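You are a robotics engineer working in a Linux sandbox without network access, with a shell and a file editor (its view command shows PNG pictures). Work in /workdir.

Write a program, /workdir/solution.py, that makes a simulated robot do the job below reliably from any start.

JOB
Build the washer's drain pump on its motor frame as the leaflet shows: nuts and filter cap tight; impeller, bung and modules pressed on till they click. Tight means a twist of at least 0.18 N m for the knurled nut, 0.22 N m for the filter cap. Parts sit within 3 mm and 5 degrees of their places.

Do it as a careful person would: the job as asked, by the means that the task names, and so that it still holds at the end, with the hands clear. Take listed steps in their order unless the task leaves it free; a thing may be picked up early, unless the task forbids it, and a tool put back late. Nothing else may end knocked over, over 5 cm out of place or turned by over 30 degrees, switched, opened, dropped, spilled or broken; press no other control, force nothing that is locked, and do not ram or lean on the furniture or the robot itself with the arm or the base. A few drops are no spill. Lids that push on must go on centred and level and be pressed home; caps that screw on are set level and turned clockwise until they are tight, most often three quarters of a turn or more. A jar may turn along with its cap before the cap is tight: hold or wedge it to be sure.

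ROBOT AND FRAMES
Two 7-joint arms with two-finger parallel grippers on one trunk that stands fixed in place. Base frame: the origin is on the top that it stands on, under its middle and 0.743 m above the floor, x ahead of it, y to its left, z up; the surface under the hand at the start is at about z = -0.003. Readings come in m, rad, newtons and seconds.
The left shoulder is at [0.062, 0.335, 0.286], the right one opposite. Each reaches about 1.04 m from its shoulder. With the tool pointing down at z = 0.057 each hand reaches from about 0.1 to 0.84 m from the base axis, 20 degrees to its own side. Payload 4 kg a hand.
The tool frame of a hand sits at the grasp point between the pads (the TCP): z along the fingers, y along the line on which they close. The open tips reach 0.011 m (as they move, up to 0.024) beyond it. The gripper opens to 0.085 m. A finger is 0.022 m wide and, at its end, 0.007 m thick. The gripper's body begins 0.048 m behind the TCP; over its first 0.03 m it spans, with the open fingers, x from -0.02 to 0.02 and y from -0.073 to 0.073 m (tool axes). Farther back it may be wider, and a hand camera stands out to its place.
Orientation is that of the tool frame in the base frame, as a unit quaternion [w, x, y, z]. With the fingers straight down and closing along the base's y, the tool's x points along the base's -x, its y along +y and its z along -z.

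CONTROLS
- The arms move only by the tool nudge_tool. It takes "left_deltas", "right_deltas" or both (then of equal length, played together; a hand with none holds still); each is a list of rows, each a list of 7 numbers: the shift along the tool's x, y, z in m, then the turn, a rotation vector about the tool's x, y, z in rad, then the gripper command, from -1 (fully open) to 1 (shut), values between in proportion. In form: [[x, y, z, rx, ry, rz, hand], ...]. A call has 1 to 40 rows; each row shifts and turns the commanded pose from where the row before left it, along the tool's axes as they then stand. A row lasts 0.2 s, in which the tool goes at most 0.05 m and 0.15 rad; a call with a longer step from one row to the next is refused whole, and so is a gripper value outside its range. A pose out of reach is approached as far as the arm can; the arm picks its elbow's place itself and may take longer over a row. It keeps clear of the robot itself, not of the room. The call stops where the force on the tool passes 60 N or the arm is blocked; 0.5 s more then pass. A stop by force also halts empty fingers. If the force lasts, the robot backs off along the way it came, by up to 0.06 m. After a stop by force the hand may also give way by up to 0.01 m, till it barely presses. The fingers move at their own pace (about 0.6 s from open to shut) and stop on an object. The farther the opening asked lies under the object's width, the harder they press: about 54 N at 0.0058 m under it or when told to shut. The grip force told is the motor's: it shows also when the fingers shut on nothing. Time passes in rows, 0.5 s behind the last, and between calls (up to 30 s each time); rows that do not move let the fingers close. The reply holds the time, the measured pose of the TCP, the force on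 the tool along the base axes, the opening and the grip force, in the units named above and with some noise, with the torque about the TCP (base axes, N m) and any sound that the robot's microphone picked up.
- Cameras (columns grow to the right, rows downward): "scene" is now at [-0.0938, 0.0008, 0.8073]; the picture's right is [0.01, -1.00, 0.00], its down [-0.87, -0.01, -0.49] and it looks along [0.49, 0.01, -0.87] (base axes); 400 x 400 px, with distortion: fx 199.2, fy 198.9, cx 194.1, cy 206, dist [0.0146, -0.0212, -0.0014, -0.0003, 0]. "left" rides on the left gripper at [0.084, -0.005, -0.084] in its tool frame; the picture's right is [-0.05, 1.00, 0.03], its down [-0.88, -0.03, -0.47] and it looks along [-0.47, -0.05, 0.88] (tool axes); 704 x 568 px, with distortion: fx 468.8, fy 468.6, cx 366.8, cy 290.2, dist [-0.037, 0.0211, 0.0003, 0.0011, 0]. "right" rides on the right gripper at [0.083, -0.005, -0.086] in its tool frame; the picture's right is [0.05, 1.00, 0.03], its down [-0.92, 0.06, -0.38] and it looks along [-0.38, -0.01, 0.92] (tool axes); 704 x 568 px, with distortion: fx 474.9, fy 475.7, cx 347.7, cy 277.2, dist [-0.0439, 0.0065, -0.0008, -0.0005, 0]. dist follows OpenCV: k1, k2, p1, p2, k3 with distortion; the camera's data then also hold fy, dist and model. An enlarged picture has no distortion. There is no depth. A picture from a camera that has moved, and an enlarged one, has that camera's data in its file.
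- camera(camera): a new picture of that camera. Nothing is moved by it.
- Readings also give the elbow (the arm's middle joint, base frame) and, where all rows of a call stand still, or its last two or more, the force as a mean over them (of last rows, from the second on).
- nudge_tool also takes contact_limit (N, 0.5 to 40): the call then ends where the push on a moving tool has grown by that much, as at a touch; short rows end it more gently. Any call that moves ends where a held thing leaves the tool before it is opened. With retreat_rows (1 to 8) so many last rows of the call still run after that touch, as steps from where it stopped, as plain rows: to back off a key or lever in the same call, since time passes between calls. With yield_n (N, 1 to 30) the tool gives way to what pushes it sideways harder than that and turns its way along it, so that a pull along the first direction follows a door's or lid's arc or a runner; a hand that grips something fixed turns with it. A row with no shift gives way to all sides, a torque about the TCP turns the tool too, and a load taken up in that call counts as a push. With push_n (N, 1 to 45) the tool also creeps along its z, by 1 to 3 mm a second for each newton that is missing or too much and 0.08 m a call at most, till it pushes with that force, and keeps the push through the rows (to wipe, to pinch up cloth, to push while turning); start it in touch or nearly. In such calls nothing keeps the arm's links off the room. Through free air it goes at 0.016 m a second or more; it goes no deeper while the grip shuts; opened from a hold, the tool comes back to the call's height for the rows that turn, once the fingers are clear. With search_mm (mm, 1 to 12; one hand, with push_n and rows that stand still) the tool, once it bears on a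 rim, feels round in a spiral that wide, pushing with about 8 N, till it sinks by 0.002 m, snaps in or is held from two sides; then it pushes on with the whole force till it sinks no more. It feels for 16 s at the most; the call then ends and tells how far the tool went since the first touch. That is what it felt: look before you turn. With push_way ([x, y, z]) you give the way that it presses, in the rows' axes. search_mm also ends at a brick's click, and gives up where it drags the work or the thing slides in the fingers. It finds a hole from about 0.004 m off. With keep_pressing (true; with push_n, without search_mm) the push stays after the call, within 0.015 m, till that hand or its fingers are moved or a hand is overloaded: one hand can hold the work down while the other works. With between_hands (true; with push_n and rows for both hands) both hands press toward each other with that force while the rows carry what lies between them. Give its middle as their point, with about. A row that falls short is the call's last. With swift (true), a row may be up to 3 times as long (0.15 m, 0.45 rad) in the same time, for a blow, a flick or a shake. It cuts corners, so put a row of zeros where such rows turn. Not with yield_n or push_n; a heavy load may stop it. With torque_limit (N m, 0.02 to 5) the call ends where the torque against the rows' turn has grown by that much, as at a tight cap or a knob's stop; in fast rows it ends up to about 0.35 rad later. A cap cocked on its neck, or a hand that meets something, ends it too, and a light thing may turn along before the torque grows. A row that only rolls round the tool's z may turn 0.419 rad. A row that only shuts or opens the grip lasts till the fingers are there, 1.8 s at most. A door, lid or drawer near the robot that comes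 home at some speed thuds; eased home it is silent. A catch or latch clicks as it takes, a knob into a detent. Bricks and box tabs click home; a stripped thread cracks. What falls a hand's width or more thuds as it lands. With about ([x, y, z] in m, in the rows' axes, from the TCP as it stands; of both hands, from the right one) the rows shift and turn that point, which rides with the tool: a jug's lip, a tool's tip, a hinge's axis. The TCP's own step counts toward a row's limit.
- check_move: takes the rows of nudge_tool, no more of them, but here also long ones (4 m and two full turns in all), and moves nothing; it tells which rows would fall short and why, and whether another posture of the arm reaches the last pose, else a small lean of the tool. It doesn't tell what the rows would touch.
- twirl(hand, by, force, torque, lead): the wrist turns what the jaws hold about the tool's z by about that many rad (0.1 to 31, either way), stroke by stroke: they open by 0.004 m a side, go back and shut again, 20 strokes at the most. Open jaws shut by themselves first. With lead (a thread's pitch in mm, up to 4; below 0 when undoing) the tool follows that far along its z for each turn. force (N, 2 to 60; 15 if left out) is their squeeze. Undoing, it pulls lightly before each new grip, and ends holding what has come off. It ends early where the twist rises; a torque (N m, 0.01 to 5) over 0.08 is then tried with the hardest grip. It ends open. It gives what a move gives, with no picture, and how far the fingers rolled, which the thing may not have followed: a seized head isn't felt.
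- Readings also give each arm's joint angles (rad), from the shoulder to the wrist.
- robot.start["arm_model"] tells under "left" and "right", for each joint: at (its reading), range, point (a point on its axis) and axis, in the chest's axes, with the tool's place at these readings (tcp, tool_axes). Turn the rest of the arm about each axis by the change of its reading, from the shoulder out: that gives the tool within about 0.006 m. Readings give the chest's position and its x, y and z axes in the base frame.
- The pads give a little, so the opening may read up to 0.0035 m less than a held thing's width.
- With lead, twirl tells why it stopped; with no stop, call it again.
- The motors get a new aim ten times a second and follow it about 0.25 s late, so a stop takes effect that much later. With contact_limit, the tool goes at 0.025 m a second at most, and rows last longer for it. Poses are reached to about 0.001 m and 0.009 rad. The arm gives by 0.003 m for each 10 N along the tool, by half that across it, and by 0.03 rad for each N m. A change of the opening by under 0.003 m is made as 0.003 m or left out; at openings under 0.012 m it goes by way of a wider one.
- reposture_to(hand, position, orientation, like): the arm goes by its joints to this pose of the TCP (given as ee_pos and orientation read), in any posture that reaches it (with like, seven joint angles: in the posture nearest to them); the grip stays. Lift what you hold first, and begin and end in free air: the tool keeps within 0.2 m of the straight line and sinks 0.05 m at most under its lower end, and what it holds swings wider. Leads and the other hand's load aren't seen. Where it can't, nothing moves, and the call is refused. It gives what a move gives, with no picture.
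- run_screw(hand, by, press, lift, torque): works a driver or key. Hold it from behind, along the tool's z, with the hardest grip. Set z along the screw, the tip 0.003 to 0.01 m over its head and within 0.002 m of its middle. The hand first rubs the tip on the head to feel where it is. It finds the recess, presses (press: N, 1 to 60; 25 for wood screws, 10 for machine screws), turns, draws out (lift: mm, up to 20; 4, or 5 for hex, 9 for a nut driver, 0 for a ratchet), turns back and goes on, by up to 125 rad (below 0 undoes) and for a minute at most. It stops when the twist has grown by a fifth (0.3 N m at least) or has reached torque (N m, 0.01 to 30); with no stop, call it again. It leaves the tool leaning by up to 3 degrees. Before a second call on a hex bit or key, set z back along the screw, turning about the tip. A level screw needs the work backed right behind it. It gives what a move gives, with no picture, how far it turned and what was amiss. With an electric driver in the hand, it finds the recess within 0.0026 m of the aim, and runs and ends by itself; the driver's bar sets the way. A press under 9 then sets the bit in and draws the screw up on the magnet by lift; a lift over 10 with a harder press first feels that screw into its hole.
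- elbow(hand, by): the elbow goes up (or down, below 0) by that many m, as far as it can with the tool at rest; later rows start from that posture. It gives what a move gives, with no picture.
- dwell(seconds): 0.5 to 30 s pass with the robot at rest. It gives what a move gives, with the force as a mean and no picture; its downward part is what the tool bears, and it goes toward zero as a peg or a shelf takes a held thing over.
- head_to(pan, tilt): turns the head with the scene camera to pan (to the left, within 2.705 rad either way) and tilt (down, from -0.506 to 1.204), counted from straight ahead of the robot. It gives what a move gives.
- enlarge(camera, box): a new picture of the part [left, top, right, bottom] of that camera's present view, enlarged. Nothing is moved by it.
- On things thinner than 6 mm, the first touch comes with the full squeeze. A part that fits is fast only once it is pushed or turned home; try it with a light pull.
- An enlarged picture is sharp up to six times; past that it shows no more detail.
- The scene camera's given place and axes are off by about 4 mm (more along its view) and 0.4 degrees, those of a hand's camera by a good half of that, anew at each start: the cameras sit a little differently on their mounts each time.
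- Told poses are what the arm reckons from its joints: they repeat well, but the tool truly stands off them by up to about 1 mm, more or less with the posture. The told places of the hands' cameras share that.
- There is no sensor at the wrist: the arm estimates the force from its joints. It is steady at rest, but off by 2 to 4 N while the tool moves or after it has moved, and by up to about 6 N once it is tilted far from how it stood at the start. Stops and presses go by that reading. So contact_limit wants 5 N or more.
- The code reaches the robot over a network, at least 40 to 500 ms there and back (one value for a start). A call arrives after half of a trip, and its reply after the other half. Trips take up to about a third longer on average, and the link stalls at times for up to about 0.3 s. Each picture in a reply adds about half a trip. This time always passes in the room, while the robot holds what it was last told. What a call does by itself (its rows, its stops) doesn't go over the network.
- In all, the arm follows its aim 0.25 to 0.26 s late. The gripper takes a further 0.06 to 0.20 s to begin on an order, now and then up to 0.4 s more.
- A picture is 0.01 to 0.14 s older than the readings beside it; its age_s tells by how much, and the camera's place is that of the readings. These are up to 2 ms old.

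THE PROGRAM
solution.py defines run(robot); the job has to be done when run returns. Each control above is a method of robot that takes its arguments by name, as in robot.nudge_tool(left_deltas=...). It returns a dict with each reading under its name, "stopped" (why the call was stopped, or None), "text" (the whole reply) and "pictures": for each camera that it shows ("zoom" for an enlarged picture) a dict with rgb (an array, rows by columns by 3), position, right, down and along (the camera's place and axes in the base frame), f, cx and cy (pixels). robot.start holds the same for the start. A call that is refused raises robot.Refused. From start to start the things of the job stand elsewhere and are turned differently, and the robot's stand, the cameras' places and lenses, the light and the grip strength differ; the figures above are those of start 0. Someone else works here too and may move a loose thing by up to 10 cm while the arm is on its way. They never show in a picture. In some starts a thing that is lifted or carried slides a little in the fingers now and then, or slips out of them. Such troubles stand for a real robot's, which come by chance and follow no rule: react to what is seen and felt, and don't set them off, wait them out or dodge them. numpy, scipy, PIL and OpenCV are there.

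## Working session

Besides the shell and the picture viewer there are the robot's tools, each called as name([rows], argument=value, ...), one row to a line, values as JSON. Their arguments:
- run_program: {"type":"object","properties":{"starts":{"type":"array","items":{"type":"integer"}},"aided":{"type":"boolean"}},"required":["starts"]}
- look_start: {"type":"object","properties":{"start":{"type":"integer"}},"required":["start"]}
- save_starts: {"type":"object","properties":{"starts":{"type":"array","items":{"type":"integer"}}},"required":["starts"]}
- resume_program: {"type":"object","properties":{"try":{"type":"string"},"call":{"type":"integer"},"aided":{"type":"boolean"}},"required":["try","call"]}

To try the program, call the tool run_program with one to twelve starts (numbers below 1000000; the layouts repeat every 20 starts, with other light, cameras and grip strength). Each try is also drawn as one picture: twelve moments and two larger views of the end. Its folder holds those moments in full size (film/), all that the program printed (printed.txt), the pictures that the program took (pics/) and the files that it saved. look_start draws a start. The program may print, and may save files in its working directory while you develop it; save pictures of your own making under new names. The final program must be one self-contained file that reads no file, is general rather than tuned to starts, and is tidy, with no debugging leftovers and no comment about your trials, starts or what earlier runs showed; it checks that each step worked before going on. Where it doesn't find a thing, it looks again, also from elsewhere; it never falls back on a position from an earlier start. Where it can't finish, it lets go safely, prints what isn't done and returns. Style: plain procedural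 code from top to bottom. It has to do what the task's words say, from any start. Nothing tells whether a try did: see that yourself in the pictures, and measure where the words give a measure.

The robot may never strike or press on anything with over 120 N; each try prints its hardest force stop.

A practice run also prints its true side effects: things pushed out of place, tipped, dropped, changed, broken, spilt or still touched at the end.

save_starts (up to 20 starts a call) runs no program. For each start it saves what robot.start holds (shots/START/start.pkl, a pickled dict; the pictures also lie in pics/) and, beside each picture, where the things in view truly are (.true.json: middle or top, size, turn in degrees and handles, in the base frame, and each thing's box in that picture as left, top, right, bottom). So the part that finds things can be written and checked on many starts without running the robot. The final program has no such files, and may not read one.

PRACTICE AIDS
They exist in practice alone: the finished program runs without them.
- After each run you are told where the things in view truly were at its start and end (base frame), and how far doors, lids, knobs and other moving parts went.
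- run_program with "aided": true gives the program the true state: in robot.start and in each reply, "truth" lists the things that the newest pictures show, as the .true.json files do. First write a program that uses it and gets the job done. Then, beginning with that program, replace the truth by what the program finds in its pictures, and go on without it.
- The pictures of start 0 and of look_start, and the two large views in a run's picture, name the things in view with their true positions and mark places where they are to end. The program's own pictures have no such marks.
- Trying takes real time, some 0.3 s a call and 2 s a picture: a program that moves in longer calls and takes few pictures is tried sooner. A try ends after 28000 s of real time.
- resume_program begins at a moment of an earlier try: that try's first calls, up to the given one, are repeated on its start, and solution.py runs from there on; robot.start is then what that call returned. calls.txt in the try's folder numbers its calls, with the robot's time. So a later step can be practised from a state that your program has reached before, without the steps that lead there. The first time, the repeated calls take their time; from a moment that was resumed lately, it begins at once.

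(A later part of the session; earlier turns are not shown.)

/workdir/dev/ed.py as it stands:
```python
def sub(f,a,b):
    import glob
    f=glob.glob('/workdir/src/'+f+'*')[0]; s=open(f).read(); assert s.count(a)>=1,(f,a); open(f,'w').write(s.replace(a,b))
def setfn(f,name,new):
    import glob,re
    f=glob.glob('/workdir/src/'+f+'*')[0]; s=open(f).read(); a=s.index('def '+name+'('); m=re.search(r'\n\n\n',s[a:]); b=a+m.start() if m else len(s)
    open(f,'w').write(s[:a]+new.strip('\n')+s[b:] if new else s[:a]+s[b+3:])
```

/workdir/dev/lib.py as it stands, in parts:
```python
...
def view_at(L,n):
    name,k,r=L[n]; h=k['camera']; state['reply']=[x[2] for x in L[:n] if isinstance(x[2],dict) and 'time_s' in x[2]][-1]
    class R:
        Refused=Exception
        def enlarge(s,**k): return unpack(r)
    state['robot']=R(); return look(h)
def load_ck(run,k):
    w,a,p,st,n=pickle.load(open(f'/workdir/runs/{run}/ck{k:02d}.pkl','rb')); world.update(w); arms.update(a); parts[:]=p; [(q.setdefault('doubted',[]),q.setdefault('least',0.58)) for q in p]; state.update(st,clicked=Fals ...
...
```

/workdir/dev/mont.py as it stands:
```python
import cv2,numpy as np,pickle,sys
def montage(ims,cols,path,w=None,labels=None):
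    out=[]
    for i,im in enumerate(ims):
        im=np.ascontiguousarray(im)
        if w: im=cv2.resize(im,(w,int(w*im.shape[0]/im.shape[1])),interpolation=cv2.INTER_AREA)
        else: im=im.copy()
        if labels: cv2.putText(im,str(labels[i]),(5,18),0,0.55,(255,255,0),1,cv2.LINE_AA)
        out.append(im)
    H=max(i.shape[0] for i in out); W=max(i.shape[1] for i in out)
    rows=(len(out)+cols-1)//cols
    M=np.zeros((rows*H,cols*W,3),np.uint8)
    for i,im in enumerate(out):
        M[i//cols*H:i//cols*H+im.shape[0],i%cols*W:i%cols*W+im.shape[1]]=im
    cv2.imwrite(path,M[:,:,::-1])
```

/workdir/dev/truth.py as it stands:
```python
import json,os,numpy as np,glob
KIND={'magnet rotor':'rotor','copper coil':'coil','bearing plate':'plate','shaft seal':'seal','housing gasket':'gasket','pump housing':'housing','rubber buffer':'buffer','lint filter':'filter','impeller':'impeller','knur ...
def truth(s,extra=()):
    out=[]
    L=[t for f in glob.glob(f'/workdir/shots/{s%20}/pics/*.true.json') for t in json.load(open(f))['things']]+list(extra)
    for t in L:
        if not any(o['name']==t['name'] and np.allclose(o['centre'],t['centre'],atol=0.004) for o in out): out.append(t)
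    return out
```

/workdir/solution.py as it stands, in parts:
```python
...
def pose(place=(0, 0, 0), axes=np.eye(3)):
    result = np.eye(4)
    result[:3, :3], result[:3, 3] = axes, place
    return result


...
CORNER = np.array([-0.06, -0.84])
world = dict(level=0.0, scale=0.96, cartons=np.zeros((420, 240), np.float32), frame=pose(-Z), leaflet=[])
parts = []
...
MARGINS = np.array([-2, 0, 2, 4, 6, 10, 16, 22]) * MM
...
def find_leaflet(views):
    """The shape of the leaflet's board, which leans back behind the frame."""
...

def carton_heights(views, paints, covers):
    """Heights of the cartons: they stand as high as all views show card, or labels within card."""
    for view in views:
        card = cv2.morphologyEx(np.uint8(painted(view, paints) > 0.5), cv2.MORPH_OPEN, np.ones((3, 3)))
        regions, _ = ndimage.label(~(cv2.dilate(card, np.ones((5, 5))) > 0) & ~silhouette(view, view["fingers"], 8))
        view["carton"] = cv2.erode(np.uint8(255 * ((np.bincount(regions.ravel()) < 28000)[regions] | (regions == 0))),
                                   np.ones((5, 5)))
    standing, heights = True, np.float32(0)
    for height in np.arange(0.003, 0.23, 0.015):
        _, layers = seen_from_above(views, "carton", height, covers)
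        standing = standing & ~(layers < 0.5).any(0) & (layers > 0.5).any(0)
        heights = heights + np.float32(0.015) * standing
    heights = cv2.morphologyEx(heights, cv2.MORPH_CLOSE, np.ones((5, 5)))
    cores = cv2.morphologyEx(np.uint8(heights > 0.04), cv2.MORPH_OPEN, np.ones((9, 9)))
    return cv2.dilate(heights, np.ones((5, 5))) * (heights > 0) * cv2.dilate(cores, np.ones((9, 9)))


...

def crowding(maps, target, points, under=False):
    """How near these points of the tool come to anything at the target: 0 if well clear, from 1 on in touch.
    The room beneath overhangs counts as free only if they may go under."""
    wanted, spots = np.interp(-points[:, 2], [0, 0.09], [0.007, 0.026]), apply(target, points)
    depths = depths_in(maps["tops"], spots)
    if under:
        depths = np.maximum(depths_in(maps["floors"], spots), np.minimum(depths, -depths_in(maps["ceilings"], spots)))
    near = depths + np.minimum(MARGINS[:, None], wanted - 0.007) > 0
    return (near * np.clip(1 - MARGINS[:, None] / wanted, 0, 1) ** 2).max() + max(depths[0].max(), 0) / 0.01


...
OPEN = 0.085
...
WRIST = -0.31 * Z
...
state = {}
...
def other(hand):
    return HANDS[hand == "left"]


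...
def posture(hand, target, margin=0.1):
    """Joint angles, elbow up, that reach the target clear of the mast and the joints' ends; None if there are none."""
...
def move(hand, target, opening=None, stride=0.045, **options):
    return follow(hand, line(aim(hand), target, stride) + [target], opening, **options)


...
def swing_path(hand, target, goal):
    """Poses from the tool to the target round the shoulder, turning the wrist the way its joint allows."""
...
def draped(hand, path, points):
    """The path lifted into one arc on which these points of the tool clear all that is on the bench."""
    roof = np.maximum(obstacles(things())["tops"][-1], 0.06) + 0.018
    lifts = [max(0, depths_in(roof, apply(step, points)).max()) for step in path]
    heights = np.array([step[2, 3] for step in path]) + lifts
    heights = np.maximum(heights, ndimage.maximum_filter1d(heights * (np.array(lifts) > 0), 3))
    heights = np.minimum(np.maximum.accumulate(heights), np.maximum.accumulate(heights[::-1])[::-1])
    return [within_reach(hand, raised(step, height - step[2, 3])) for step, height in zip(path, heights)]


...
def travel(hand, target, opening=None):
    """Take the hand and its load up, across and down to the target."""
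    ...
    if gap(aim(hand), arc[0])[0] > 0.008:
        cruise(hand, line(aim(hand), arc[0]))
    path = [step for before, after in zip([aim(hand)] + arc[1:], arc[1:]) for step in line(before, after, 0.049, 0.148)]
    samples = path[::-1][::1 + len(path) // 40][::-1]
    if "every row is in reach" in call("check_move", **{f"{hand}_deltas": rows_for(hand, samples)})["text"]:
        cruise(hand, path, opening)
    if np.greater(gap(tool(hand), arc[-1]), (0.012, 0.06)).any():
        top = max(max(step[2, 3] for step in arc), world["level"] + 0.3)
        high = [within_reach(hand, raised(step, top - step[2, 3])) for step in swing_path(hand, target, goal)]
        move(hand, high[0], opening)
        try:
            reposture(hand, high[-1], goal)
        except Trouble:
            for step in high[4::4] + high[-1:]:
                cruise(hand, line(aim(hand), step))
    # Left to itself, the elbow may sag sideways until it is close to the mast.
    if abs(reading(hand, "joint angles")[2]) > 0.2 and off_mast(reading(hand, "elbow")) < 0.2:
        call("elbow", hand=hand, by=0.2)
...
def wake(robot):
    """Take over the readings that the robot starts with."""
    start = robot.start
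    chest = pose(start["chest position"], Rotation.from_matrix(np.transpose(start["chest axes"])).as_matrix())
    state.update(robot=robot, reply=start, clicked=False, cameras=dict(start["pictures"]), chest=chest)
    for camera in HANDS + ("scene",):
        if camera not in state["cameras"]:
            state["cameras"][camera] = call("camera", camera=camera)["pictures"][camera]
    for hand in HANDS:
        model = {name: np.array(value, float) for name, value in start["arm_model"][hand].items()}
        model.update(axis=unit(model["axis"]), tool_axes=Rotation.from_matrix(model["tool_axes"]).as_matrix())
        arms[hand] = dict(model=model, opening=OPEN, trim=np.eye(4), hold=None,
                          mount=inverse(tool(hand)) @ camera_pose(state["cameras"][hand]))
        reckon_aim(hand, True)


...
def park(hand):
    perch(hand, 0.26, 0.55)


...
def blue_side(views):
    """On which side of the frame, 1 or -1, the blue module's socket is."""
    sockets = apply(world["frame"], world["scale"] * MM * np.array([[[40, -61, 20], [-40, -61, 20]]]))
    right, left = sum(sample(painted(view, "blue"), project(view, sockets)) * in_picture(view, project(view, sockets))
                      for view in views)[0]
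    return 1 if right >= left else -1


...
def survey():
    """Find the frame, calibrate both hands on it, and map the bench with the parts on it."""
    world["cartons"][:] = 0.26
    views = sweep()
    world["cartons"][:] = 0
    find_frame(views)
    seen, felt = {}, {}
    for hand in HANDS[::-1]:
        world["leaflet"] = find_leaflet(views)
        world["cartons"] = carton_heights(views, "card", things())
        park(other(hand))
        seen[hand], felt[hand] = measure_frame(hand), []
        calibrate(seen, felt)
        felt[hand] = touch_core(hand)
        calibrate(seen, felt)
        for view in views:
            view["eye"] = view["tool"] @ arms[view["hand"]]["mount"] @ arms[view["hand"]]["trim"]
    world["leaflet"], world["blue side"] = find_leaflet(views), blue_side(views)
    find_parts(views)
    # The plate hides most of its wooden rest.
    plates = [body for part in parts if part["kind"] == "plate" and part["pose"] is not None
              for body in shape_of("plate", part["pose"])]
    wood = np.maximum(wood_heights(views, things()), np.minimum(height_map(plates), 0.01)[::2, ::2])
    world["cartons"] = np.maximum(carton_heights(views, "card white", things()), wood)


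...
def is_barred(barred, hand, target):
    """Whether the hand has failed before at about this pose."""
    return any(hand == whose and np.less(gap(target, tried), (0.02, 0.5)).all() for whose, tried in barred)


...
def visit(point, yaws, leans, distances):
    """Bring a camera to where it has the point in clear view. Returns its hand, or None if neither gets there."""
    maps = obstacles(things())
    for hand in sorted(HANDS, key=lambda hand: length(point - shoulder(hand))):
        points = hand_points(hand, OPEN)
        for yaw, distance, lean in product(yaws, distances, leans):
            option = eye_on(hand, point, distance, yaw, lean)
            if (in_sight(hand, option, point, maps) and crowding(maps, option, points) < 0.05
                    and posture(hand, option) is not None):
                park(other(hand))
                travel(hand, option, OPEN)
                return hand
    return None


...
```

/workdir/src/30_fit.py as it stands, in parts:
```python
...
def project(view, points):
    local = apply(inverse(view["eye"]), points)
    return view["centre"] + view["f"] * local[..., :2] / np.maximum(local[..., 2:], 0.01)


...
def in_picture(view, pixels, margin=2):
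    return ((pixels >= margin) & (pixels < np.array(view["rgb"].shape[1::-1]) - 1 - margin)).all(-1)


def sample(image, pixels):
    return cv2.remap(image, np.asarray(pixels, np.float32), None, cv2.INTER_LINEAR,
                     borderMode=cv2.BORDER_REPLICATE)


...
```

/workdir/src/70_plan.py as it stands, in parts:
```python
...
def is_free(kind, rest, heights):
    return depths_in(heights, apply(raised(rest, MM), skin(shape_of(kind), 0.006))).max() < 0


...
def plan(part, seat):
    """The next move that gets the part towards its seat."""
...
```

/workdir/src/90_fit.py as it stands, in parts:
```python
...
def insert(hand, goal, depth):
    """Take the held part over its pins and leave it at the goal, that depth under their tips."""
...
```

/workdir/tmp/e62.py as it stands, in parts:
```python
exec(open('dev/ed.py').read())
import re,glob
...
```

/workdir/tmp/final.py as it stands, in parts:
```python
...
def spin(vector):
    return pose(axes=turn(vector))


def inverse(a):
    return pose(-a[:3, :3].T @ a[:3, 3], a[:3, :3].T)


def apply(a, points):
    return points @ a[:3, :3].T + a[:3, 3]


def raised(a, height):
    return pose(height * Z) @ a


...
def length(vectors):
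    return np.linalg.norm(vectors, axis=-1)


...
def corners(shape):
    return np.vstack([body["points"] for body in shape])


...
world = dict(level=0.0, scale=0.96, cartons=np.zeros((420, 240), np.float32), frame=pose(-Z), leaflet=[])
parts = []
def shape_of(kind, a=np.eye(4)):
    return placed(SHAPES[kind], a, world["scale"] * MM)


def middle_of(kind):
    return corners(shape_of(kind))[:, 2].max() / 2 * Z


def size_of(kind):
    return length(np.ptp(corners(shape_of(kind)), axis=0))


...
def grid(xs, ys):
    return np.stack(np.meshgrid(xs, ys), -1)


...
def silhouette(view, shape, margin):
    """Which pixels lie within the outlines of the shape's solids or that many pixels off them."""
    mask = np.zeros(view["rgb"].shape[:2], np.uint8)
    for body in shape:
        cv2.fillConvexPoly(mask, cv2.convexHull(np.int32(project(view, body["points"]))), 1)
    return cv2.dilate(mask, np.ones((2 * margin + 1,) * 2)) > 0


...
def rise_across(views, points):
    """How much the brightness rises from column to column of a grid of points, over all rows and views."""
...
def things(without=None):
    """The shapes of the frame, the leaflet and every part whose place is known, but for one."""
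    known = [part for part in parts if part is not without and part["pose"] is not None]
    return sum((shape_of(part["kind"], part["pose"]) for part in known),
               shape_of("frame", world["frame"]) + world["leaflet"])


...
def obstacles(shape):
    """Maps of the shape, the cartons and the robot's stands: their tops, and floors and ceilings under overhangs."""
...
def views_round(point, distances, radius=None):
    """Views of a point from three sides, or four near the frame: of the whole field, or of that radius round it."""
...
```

View /workdir/runs/046_start118/film.png

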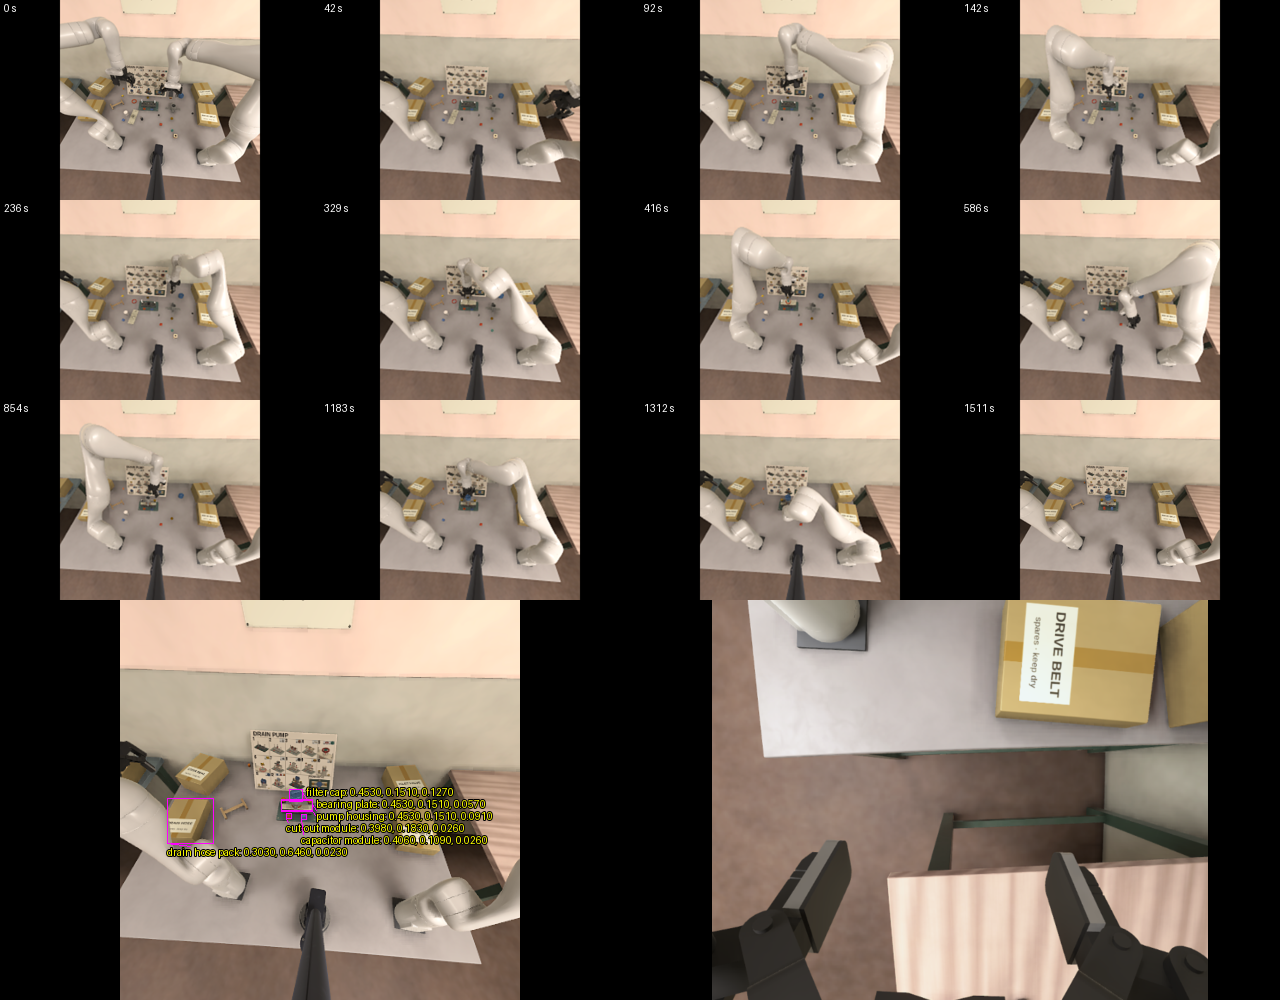

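```bash
cd /workdir && python - <<'E'
import sys,json; sys.path.insert(0,'/workdir/dev')
from mont import montage
import cv2,numpy as np
ns=['736','741','745','753','757','760']
montage([cv2.imread(f'/workdir/runs/046_start118/pics/{n}_zoom.png') for n in ns],3,'/workdir/tmp/a.png',520,ns)
for n in ns:
    j=json.load(open(f'/workdir/runs/046_start118/pics/{n}_zoom.json')); print(n,{k:np.round(v,3).tolist() for k,v in j.items() if k in('position','along','down','f')})
E
cat dev/lib.py
```

```text
736 {'position': [0.388, 0.069, 0.225], 'down': [-0.075, 0.8, 0.595], 'along': [0.04, 0.599, -0.8], 'f': 2337.5}
741 {'position': [0.541, 0.521, 0.151], 'down': [0.719, -0.32, 0.617], 'along': [0.519, -0.343, -0.783], 'f': 1914.4}
745 {'position': [0.542, 0.522, 0.091], 'down': [0.714, -0.332, 0.616], 'along': [0.512, -0.352, -0.783], 'f': 1462.2}
753 {'position': [0.61, 0.326, 0.311], 'down': [-0.075, 0.856, 0.512], 'along': [0.041, 0.516, -0.856], 'f': 449.7}
757 {'position': [0.692, 0.456, 0.339], 'down': [-0.956, -0.081, 0.282], 'along': [-0.286, 0.044, -0.957], 'f': 449.7}
760 {'position': [0.642, 0.618, 0.311], 'down': [0.078, -0.854, 0.515], 'along': [-0.042, -0.518, -0.854], 'f': 449.7}
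import sys,pickle,json,os,re,glob,time
sys.path.insert(0,'/workdir/dev')
from mont import montage
from truth import truth,KIND
for _f in sorted(glob.glob('/workdir/src/*.py')): exec(compile(open(_f).read(),_f,'exec'))
np.set_printoptions(precision=3,suppress=True,linewidth=200)
cv2.setNumThreads(1)
def overlay(v,shape,covers=[],sp=1e-3,gamma=0.75,k=1,im=None,col=(0,255,0)):
    if im is None:
        im=(((v['rgb']/255.)**gamma)*255).astype(np.uint8)
        im=cv2.resize(im,None,fx=k,fy=k,interpolation=cv2.INTER_CUBIC)
    if not shape: return im
    pts,n,o=edges_of(v,shape,list(covers),sp)
    for p,oo in zip(project(v,pts),o):
        p=(p+0.5)*k-0.5
        cv2.circle(im,(int(p[0]*16),int(p[1]*16)),10,col if oo else (255,0,255),-1,cv2.LINE_AA,4)
    return im
SCALE=[0.992,0.937,0.981,0.93,0.943,0.962,0.943,0.93,0.968,0.93,0.981,0.975,0.987,0.956,0.956,0.981,0.968,0.93,0.924,0.943]
def note(*a): print(*a)
def readlog(run,pics=True):
    f=open(f'/workdir/runs/{run}/log.pkl','rb'); out=[]
    while True:
        try: out.append(pickle.load(f))
        except Exception: return out
def unpack(r): return dict(r,pictures={k:dict(p,rgb=cv2.imdecode(p['rgb'],1)) for k,p in r.get('pictures',{}).items()})
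class Replay:
    class Refused(Exception): pass
    def __init__(s,run,at=0): s.log=readlog(run); s.start=unpack(s.log[0][2]); s.i=at
    def __getattr__(s,n):
        def f(**k):
            s.i+=1
            if s.i>=len(s.log) or s.log[s.i][0]!=n: raise SystemExit(f'replay diverged at {s.i}: {n}')
            r=s.log[s.i][2]
            if isinstance(r,str): raise s.Refused(r)
            return unpack(r)
        return f
def view_at(L,n):
    name,k,r=L[n]; h=k['camera']; state['reply']=[x[2] for x in L[:n] if isinstance(x[2],dict) and 'time_s' in x[2]][-1]
    class R:
        Refused=Exception
        def enlarge(s,**k): return unpack(r)
    state['robot']=R(); return look(h)
def load_ck(run,k):
    w,a,p,st,n=pickle.load(open(f'/workdir/runs/{run}/ck{k:02d}.pkl','rb')); world.update(w); arms.update(a); parts[:]=p; [(q.setdefault('doubted',[]),q.setdefault('least',0.58)) for q in p]; state.update(st,clicked=False); return n
def part_of(kind): return [p for p in parts if p['kind']==kind][0]
```

View /workdir/tmp/a.png

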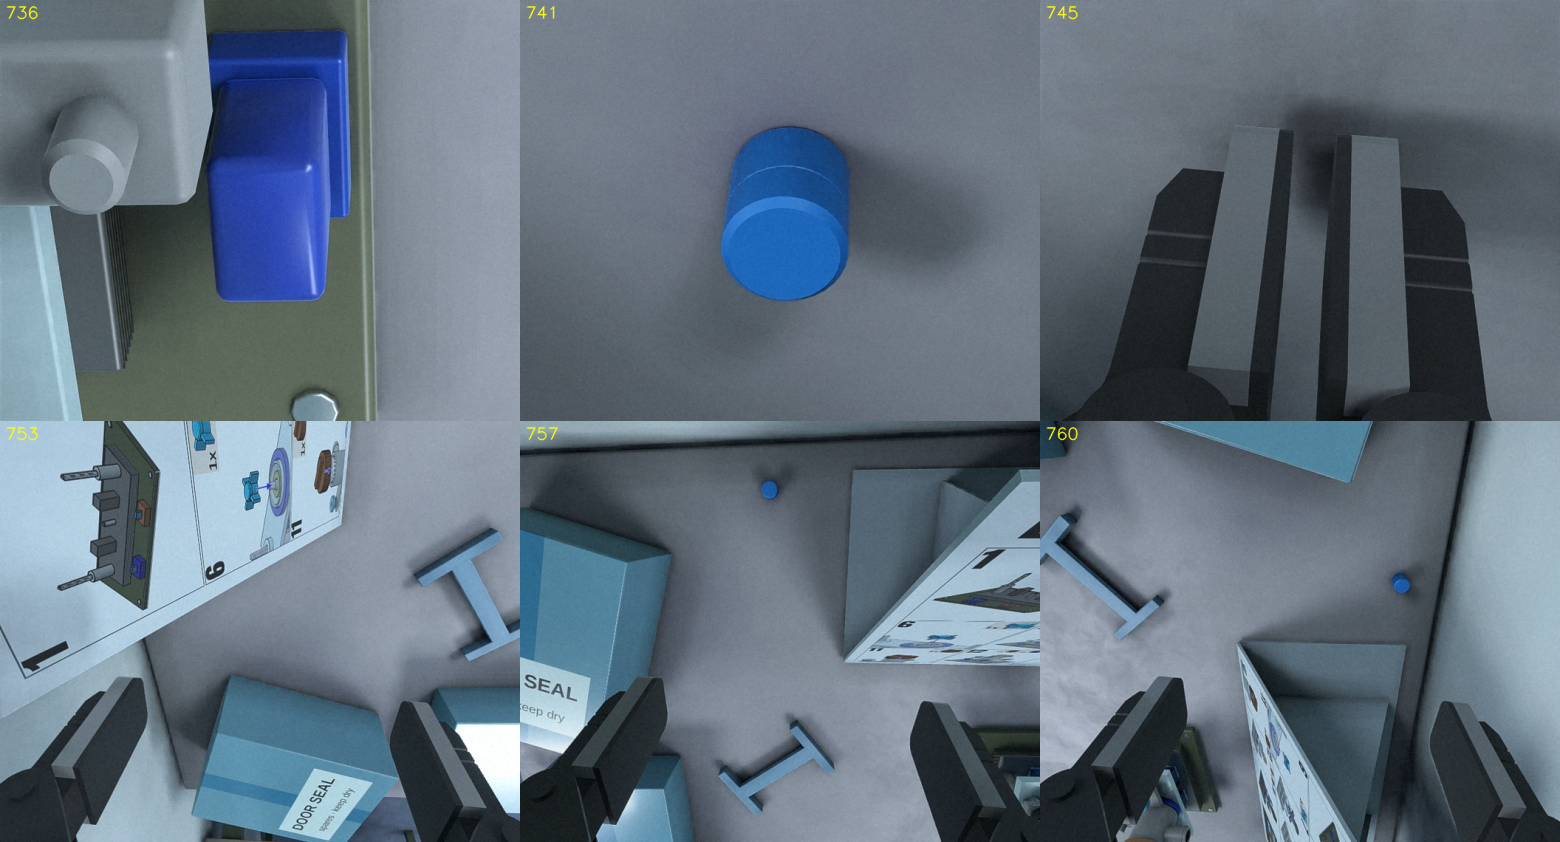

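```bash
cd /workdir && cat > dev/t60.py <<'E'
exec(open('/workdir/dev/lib.py').read())
def head(run,n):
    f=open(f'/workdir/runs/{run}/log.pkl','rb'); return [pickle.load(f) for _ in range(n)]
runs={}
for d in sorted(glob.glob('/workdir/runs/04[145]_*')): runs.setdefault(int(d.split('start')[1])%20,[]).append(os.path.basename(d))
def sweep_views(run):
    L=head(run,60); load_ck(run,0)
    return [view_at(L,i) for i,x in enumerate(L) if x[0]=='enlarge'][:12]
if __name__=='__main__':
    ims=[];names=[]
    for k in sorted(runs):
        run=runs[k][-1]; views=sweep_views(run)
        spots=grid(np.arange(0.9,-0.9,-0.0025),np.arange(0.95,0.55,-0.0025))[...,::-1]; spots=np.dstack([spots,np.full(spots.shape[:2],world['level'])])
        best=np.full(spots.shape[:2],9.); im=np.zeros(spots.shape,np.uint8)
        for v in views:
            p=project(v,spots); ok=in_picture(v,p)&~(sample(np.uint8(silhouette(v,v['fingers'],10)),p)>0); d=length(spots-v['eye'][:3,3]); ok&=d<best
            im[ok]=sample(v['rgb'],p)[ok]; best[ok]=d[ok]
        ims.append(np.uint8((im/255)**0.7*255)); names.append(run[9:])
    montage(ims,2,'/workdir/tmp/a.png',720,names)
E
python dev/t60.py
```

```text
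(no output)
```

View /workdir/tmp/a.png

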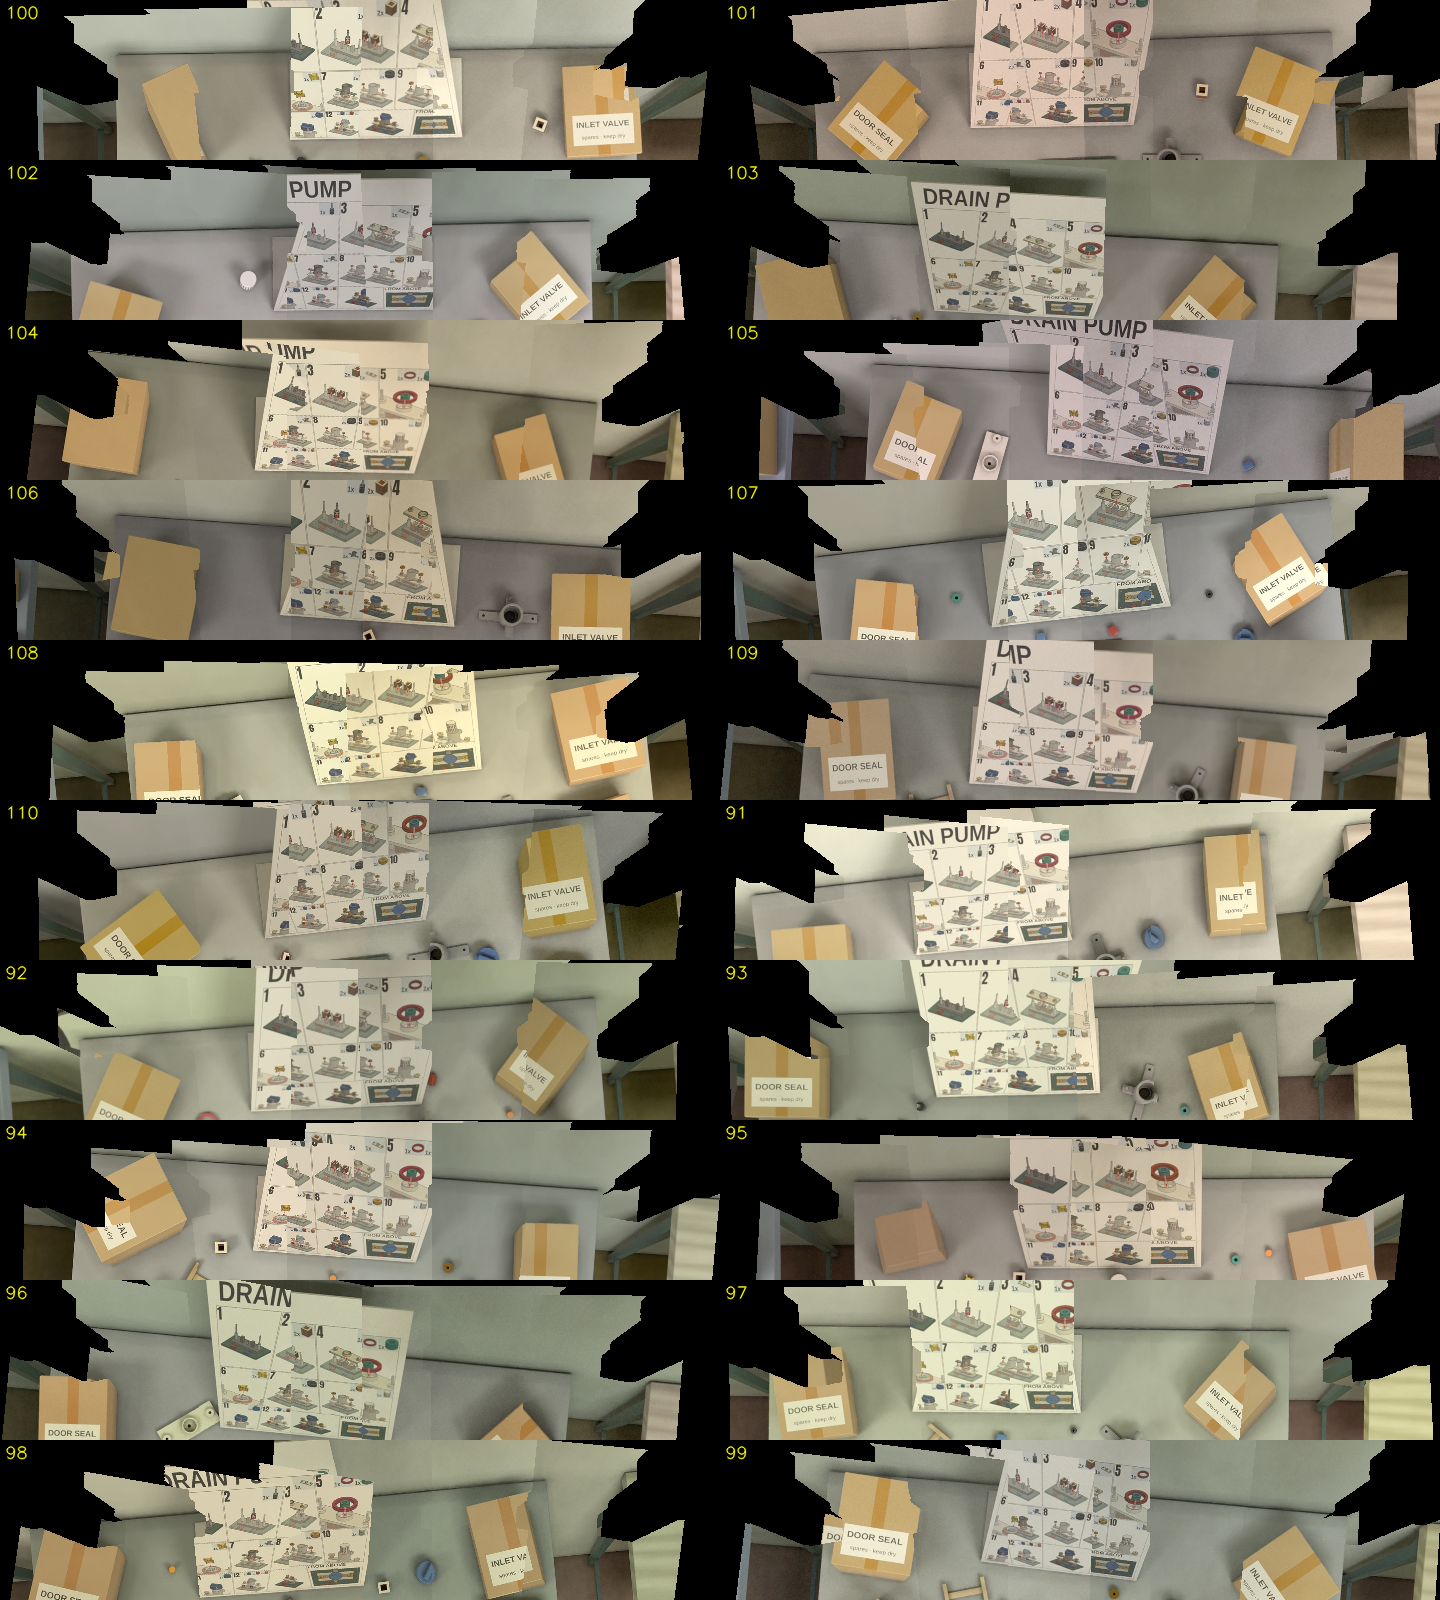

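```bash
cd /workdir && cat > dev/t61.py <<'E'
__name__='x'; exec(open('/workdir/dev/t60.py').read())
for k in sorted(runs):
  for run in runs[k]:
    views=sweep_views(run); t=time.time()
    backs=np.arange(0.2,0.45,0.0015)
    strip=backs[:,None]*Y+np.linspace(-0.6,0.6,60)[:,None,None]*X
    angs=np.arange(-0.1,0.101,0.005)
    turns=[world['frame']@spin(a*Z) for a in angs]
    rises=np.array([rise_across(views,apply(t_,strip)) for t_ in turns])
    dips=rises[:,6:]-rises[:,:-6]
    i,j=np.unravel_index(dips.argmax(),dips.shape); d2=dips.copy(); d2[:,max(j-25,0):j+25]=0
    print(run,'%.3f %.4f %.3f next %.3f'%(angs[i],backs[j+3],dips.max(),d2.max()),'%.1fs'%(time.time()-t),'scale %.3f'%world['scale'], 'leaflet top %.3f'%apply(inverse(world['frame']),corners(world['leaflet']))[:,1].max())
E
python dev/t61.py
```

```text
041_start80 0.000 0.3410 0.924 next 0.138 0.6s scale 0.987 leaflet top 0.274
045_start100 0.000 0.3410 0.755 next 0.167 0.6s scale 0.987 leaflet top 0.274
041_start81 0.000 0.3410 0.786 next 0.224 0.6s scale 0.941 leaflet top 0.284
045_start101 0.000 0.3410 0.793 next 0.214 0.6s scale 0.940 leaflet top 0.284
041_start82 0.005 0.3395 0.851 next 0.178 0.6s scale 0.981 leaflet top 0.274
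045_start102 0.000 0.3410 0.806 next 0.169 0.6s scale 0.981 leaflet top 0.276
041_start83 -0.005 0.3410 0.877 next 0.136 0.6s scale 0.930 leaflet top 0.271
044_start103 0.000 0.3425 0.965 next 0.135 0.6s scale 0.929 leaflet top 0.273
041_start84 0.000 0.3410 0.810 next 0.201 0.6s scale 0.945 leaflet top 0.260
045_start104 0.005 0.3395 0.687 next 0.274 0.6s scale 0.944 leaflet top 0.260
041_start85 0.000 0.3425 0.855 next 0.125 0.6s scale 0.962 leaflet top 0.285
044_start105 0.000 0.3410 0.788 next 0.161 0.6s scale 0.964 leaflet top 0.285
041_start86 0.005 0.3425 0.943 next 0.257 0.6s scale 0.944 leaflet top 0.276
045_start106 0.005 0.3410 0.824 next 0.237 0.6s scale 0.944 leaflet top 0.276
044_start87 0.000 0.3410 0.745 next 0.131 0.6s scale 0.932 leaflet top 0.277
045_start107 0.005 0.3425 0.787 next 0.165 0.6s scale 0.933 leaflet top 0.277
044_start88 0.000 0.3410 0.723 next 0.193 0.6s scale 0.968 leaflet top 0.263
045_start108 -0.005 0.3425 0.794 next 0.192 0.6s scale 0.968 leaflet top 0.262
044_start89 0.000 0.3410 0.764 next 0.172 0.6s scale 0.933 leaflet top 0.260
045_start109 -0.005 0.3410 0.755 next 0.158 0.6s scale 0.934 leaflet top 0.260
044_start90 0.005 0.3410 0.786 next 0.186 0.6s scale 0.986 leaflet top 0.271
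045_start110 0.000 0.3410 0.839 next 0.157 0.6s scale 0.985 leaflet top 0.271
044_start91 0.000 0.3410 0.768 next 0.162 0.6s scale 0.978 leaflet top 0.286
044_start92 0.000 0.3410 0.807 next 0.176 0.6s scale 0.987 leaflet top 0.276
041_start73 0.005 0.3425 0.840 next 0.168 0.6s scale 0.960 leaflet top 0.271
045_start93 0.000 0.3410 0.788 next 0.184 0.6s scale 0.958 leaflet top 0.272
041_start74 0.000 0.3425 0.802 next 0.232 0.6s scale 0.957 leaflet top 0.272
044_start94 0.000 0.3410 0.910 next 0.217 0.6s scale 0.954 leaflet top 0.272
041_start75 -0.005 0.3410 0.757 next 0.170 0.6s scale 0.981 leaflet top 0.276
045_start95 0.000 0.3425 0.809 next 0.270 0.6s scale 0.983 leaflet top 0.276
044_start96 0.000 0.3410 0.809 next 0.132 0.6s scale 0.965 leaflet top 0.275
044_start97 0.000 0.3425 0.928 next 0.159 0.6s scale 0.934 leaflet top 0.280
041_start78 0.005 0.3410 0.795 next 0.159 0.6s scale 0.926 leaflet top 0.273
044_start98 0.000 0.3410 0.832 next 0.251 0.6s scale 0.923 leaflet top 0.277
041_start79 0.005 0.3440 0.794 next 0.115 0.6s scale 0.944 leaflet top 0.287
045_start99 0.000 0.3425 0.870 next 0.144 0.6s scale 0.945 leaflet top 0.288
```

```bash
cd /workdir && cp solution.py tmp/final_046.py && cat > tmp/e63.py <<'E'
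exec(open('dev/ed.py').read())
sub('35','frame=pose(-Z), leaflet=[])','frame=pose(-Z), leaflet=[], wall=9.0)')
sub('37','''def carton_heights(''','''def find_wall(views):
    """How far behind the frame the wall rises, as told by the dark gap between it and the bench."""
    backs, sides = np.arange(0.25, 0.45, 0.0015), np.linspace(-0.6, 0.6, 60)
    rises = rise_across(views, apply(world["frame"], backs[:, None] * Y + sides[:, None, None] * X))
    return backs[3 + (rises[6:] - rises[:-6]).argmax()]


def carton_heights(''')
sub('37','''def crowding(''','''def wall_excess(target, points):
    """By how much the wrist or these points of the tool come nearer to the wall at the target than they should."""
    target = inverse(world["frame"]) @ target
    farthest = max((points @ target[1, :3]).max(), WRIST @ target[1, :3] + 0.075) + target[1, 3]
    return max(farthest + 0.03 - world["wall"], 0)


def crowding(''')
sub('37','''    return (near * np.clip(1 - MARGINS[:, None] / wanted, 0, 1) ** 2).max() + max(depths[0].max(), 0) / 0.01''',
'''    return ((near * np.clip(1 - MARGINS[:, None] / wanted, 0, 1) ** 2).max() + max(depths[0].max(), 0) / 0.01
            + (wall_excess(target, points) / 0.018) ** 2)''')
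sub('40','''    """The path lifted into one arc on which these points of the tool clear all that is on the bench."""
''','''    """The path lifted into one arc on which these points of the tool clear the wall and all that is on the bench."""
    path = [pose(-wall_excess(step, points) * world["frame"][:3, 1]) @ step for step in path]
''')
sub('40','''for step in swing_path(hand, target, goal)]
        move(hand, high[0], opening)''','''for step in arc]
        move(hand, high[0], opening)''')
sub('60','''    world["leaflet"], world["blue side"] = find_leaflet(views), blue_side(views)''',
'''    world["leaflet"], world["wall"], world["blue side"] = find_leaflet(views), find_wall(views), blue_side(views)''')
sub('80','''                    and posture(hand, option) is not None):
                park(other(hand))
                travel(hand, option, OPEN)
                return hand''','''                    and posture(hand, option) is not None and not is_barred(state["barred"], hand, option)):
                park(other(hand))
                state["barred"].append((hand, option))
                travel(hand, option, OPEN)
                state["barred"].pop()
                return hand''')
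sub('50','state.update(robot=robot, reply=start, clicked=False, cameras=','state.update(robot=robot, reply=start, clicked=False, barred=[], cameras=')
E
python tmp/e63.py; sed -i "s/state.update(st,clicked=False/state.update(st,barred=[],clicked=False/" dev/lib.py dev/wrap.py; sed -i "s/world.update(w); arms.update(a); parts\[:\]=p/world.update(wall=0.341); world.update(w); arms.update(a); parts[:]=p/" dev/lib.py dev/wrap.py; ls dev; cat dev/t58.py
```

```text
audit.py
base0.py
c.py
cal.py
clk.py
col0.py
dims.py
dims2.py
drop.py
e1.py
e2.py
e3.py
e4.py
e5.py
e6.py
e7.py
e8.py
e9.py
ed.py
exp.py
f
hand.py
holds.py
lib.py
mont.py
n.sh
ov.sh
show.py
slips.py
stat.py
t1.py
t10.py
t11.py
t12.py
t13.py
t14.py
t15.py
t16.py
t17.py
t18.py
t19.py
t2.py
t20.py
t21.py
t22.py
t3.py
t4.py
t40.py
t41.py
t42.py
t43.py
t44.py
t45.py
t46.py
t5.py
t50.py
t51.py
t52.py
t53.py
t54.py
t55.py
t56.py
t57.py
t58.py
t6.py
t60.py
t61.py
t7.py
t8.py
t9.py
tri.py
truth.py
wrap.py
x1.py
x_push.py
exec(open('dev/lib.py').read())
for R,n in (('044_start87',(974,1010)),('044_start90',(799,830))):
    k=int([l for l in open(f'runs/{R}/notes.txt') if 'examined' in l and int(l.split()[0][1:])>n[0]][0].split()[0][1:])
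    f=open(f'runs/{R}/log.pkl','rb'); L=[pickle.load(f) for _ in range(k+1)]; load_ck(R,14); p=part_of('capacitor'); p['pose']=None
    v=[view_at(L,i) for i in range(k-14,k+1) if L[i][0]=='enlarge'][-3:]; w=sightings(v,'capacitor')[0][0]; m=obstacles(things(p)); print(free_spots(m))
    for T in (w,w@pose(2*middle_of('capacitor'),turn(np.pi*Y))):
        p['pose']=T; b=best_move('capacitor',T,p['seat'],m,4); s=plan(p,p['seat']); print(T[:3,2:].T.ravel(),b and (b['cost'],b['hand']),'plan',s['hand'],s['cost'],s['goal'][:3,2:].T.ravel())
        if 'halfway' in s: b=best_move('capacitor',s['goal'],p['seat'],m,4); print('  then',b and b['cost'])
    for h in HANDS:
        print(h,['%.2f'%effort(h,p['seat']@grasp_for('capacitor',p['seat'],np.pi/2,-l),m,hand_points(h,0.027)) for l in np.radians([20,30,40,50,60])],['%.2f'%effort(h,p['seat']@grasp_for('capacitor',p['seat'],-np.pi/2,l),m,hand_points(h,0.027)) for l in np.radians([20,30,40,50,60])])
```

```bash
cd /workdir && cat > dev/t62.py <<'E'
__name__='x'; exec(open('/workdir/dev/t60.py').read())
rng=np.random.default_rng(int(sys.argv[1])); T0=time.time()
def park(h): pass
def travel(*a): pass
def look(*a): return 1
out=[]
while time.time()-T0<float(sys.argv[2]):
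    run=runs[rng.integers(20)][-1]; k=int(rng.integers(17))
    if not os.path.exists(f'runs/{run}/ck{k:02d}.pkl'): continue
    load_ck(run,k); p=parts[k]
    if p['pose'] is None: continue
    kind=p['kind']; m=obstacles(things(p)); a=rng.uniform(0,6.283); T=pose(rng.uniform(0.07,0.1)*np.array([np.cos(a),np.sin(a),0]))@p['pose']
    if not is_free(kind,T,m['tops'][4]) or apply(inverse(world['frame']),corners(shape_of(kind,T)))[:,1].max()>0.33: continue
    p['pose']=T; mid=apply(T,middle_of(kind)); t=time.time()
    nv=len(views_round(mid, size_of(kind)/2+np.array([0.18,0.25]),0.04))
    try: s=plan(p,raised(p['seat'],p['short'])); d='%.2f %s'%(s['cost'],'drag' if 'drag' in s else 'half' if 'halfway' in s else ''); c=s['cost']
    except Trouble: d='NONE'; c=9
    out.append((run,k,T,nv,c))
    if nv<2 or c>0.6 or 'drag' in d: print(run,k,kind,mid[:2],'fr',apply(inverse(world['frame']),mid)[:2],'views',nv,d,'%.0fs'%(time.time()-t),flush=True)
print(len(out)); pickle.dump(out,open(f'tmp/mc{sys.argv[1]}.pkl','wb'))
E
export OMP_NUM_THREADS=1 OPENBLAS_NUM_THREADS=1; (python dev/t62.py 1 420 > tmp/mc1.txt 2>&1 &  python dev/t62.py 2 420 > tmp/mc2.txt 2>&1; wait); cat tmp/mc1.txt tmp/mc2.txt
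```

```text
045_start102 7 housing [ 0.515 -0.091] fr [0.16  0.067] views 0 0.00  1s
045_start101 4 gasket [0.17  0.358] fr [-0.366 -0.32 ] views 3 0.23 drag 4s
045_start99 14 capacitor [ 0.412 -0.407] fr [ 0.421 -0.032] views 3 0.12 drag 7s
044_start94 12 filter [ 0.18  -0.365] fr [ 0.462 -0.271] views 0 0.31 drag 7s
045_start109 15 cut-out [ 0.506 -0.068] fr [0.123 0.043] views 4 0.07 drag 15s
045_start100 7 housing [ 0.312 -0.097] fr [ 0.052 -0.173] views 0 0.00  1s
045_start108 9 buffer [ 0.264 -0.374] fr [ 0.263 -0.256] views 3 0.71 drag 10s
045_start104 7 housing [ 0.346 -0.139] fr [ 0.24  -0.101] views 0 0.00  1s
045_start104 7 housing [ 0.384 -0.163] fr [ 0.26 -0.06] views 0 0.00  1s
045_start101 7 housing [ 0.609 -0.288] fr [0.298 0.092] views 0 0.00  1s
045_start107 7 housing [ 0.563 -0.25 ] fr [0.241 0.042] views 0 0.00  1s
045_start99 7 housing [ 0.418 -0.281] fr [ 0.294 -0.037] views 0 0.01  1s
044_start105 7 housing [ 0.47 -0.44] fr [0.331 0.023] views 0 0.00  1s
044_start94 7 housing [ 0.534 -0.188] fr [0.259 0.069] views 0 0.00  1s
044_start97 7 housing [ 0.495 -0.199] fr [0.329 0.008] views 0 0.01  1s
045_start104 7 housing [ 0.479 -0.123] fr [0.21 0.03] views 0 0.00  1s
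045_start99 7 housing [ 0.421 -0.225] fr [ 0.239 -0.038] views 0 0.01  1s
045_start99 7 housing [ 0.442 -0.278] fr [ 0.29  -0.013] views 0 0.01  1s
044_start97 4 gasket [0.314 0.521] fr [-0.388 -0.181] views 3 0.41 drag 5s
045_start93 7 housing [ 0.583 -0.225] fr [0.379 0.086] views 0 0.03  1s
045_start104 7 housing [ 0.459 -0.17 ] fr [0.259 0.015] views 0 0.00  1s
255
044_start94 7 housing [ 0.422 -0.198] fr [ 0.278 -0.042] views 0 0.00  1s
045_start104 7 housing [ 0.484 -0.145] fr [0.231 0.037] views 0 0.00  1s
045_start108 6 impeller [ 0.383 -0.522] fr [ 0.422 -0.152] views 3 0.32 drag 3s
044_start94 7 housing [ 0.387 -0.173] fr [ 0.255 -0.079] views 0 0.00  1s
044_start97 4 gasket [0.149 0.562] fr [-0.427 -0.346] views 3 0.21 drag 6s
045_start108 7 housing [ 0.493 -0.312] fr [ 0.224 -0.021] views 0 0.00  1s
044_start98 14 capacitor [0.185 0.341] fr [-0.213 -0.249] views 3 0.18 drag 8s
045_start104 11 nut [ 0.161 -0.341] fr [ 0.461 -0.264] views 3 0.60 drag 8s
044_start94 4 gasket [0.239 0.402] fr [-0.307 -0.268] views 3 0.24 drag 5s
044_start97 7 housing [ 0.444 -0.138] fr [ 0.269 -0.043] views 0 0.00  1s
044_start96 11 nut [0.242 0.002] fr [ 0.165 -0.184] views 3 0.76 half 54s
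044_start105 7 housing [ 0.37  -0.348] fr [ 0.244 -0.083] views 0 0.02  1s
044_start94 6 impeller [ 0.389 -0.34 ] fr [ 0.421 -0.064] views 3 0.14 drag 3s
045_start99 7 housing [ 0.418 -0.228] fr [ 0.242 -0.041] views 0 0.01  1s
045_start101 7 housing [ 0.472 -0.192] fr [ 0.197 -0.041] views 0 0.00  1s
045_start109 7 housing [ 0.635 -0.276] fr [0.319 0.189] views 0 0.00  1s
044_start94 2 coil [0.706 0.302] fr [-0.242  0.205] views 3 0.75  1s
045_start104 14 capacitor [0.313 0.071] fr [ 0.034 -0.156] views 4 0.07 drag 18s
045_start104 7 housing [ 0.412 -0.166] fr [ 0.26  -0.032] views 0 0.00  1s
045_start104 7 housing [ 0.321 -0.061] fr [ 0.165 -0.134] views 0 0.00  1s
044_start92 15 cut-out [ 0.729 -0.202] fr [0.254 0.244] views 3 0.29 drag 9s
045_start99 1 coil [ 0.167 -0.347] fr [ 0.383 -0.281] views 3 0.32 drag 3s
268
```

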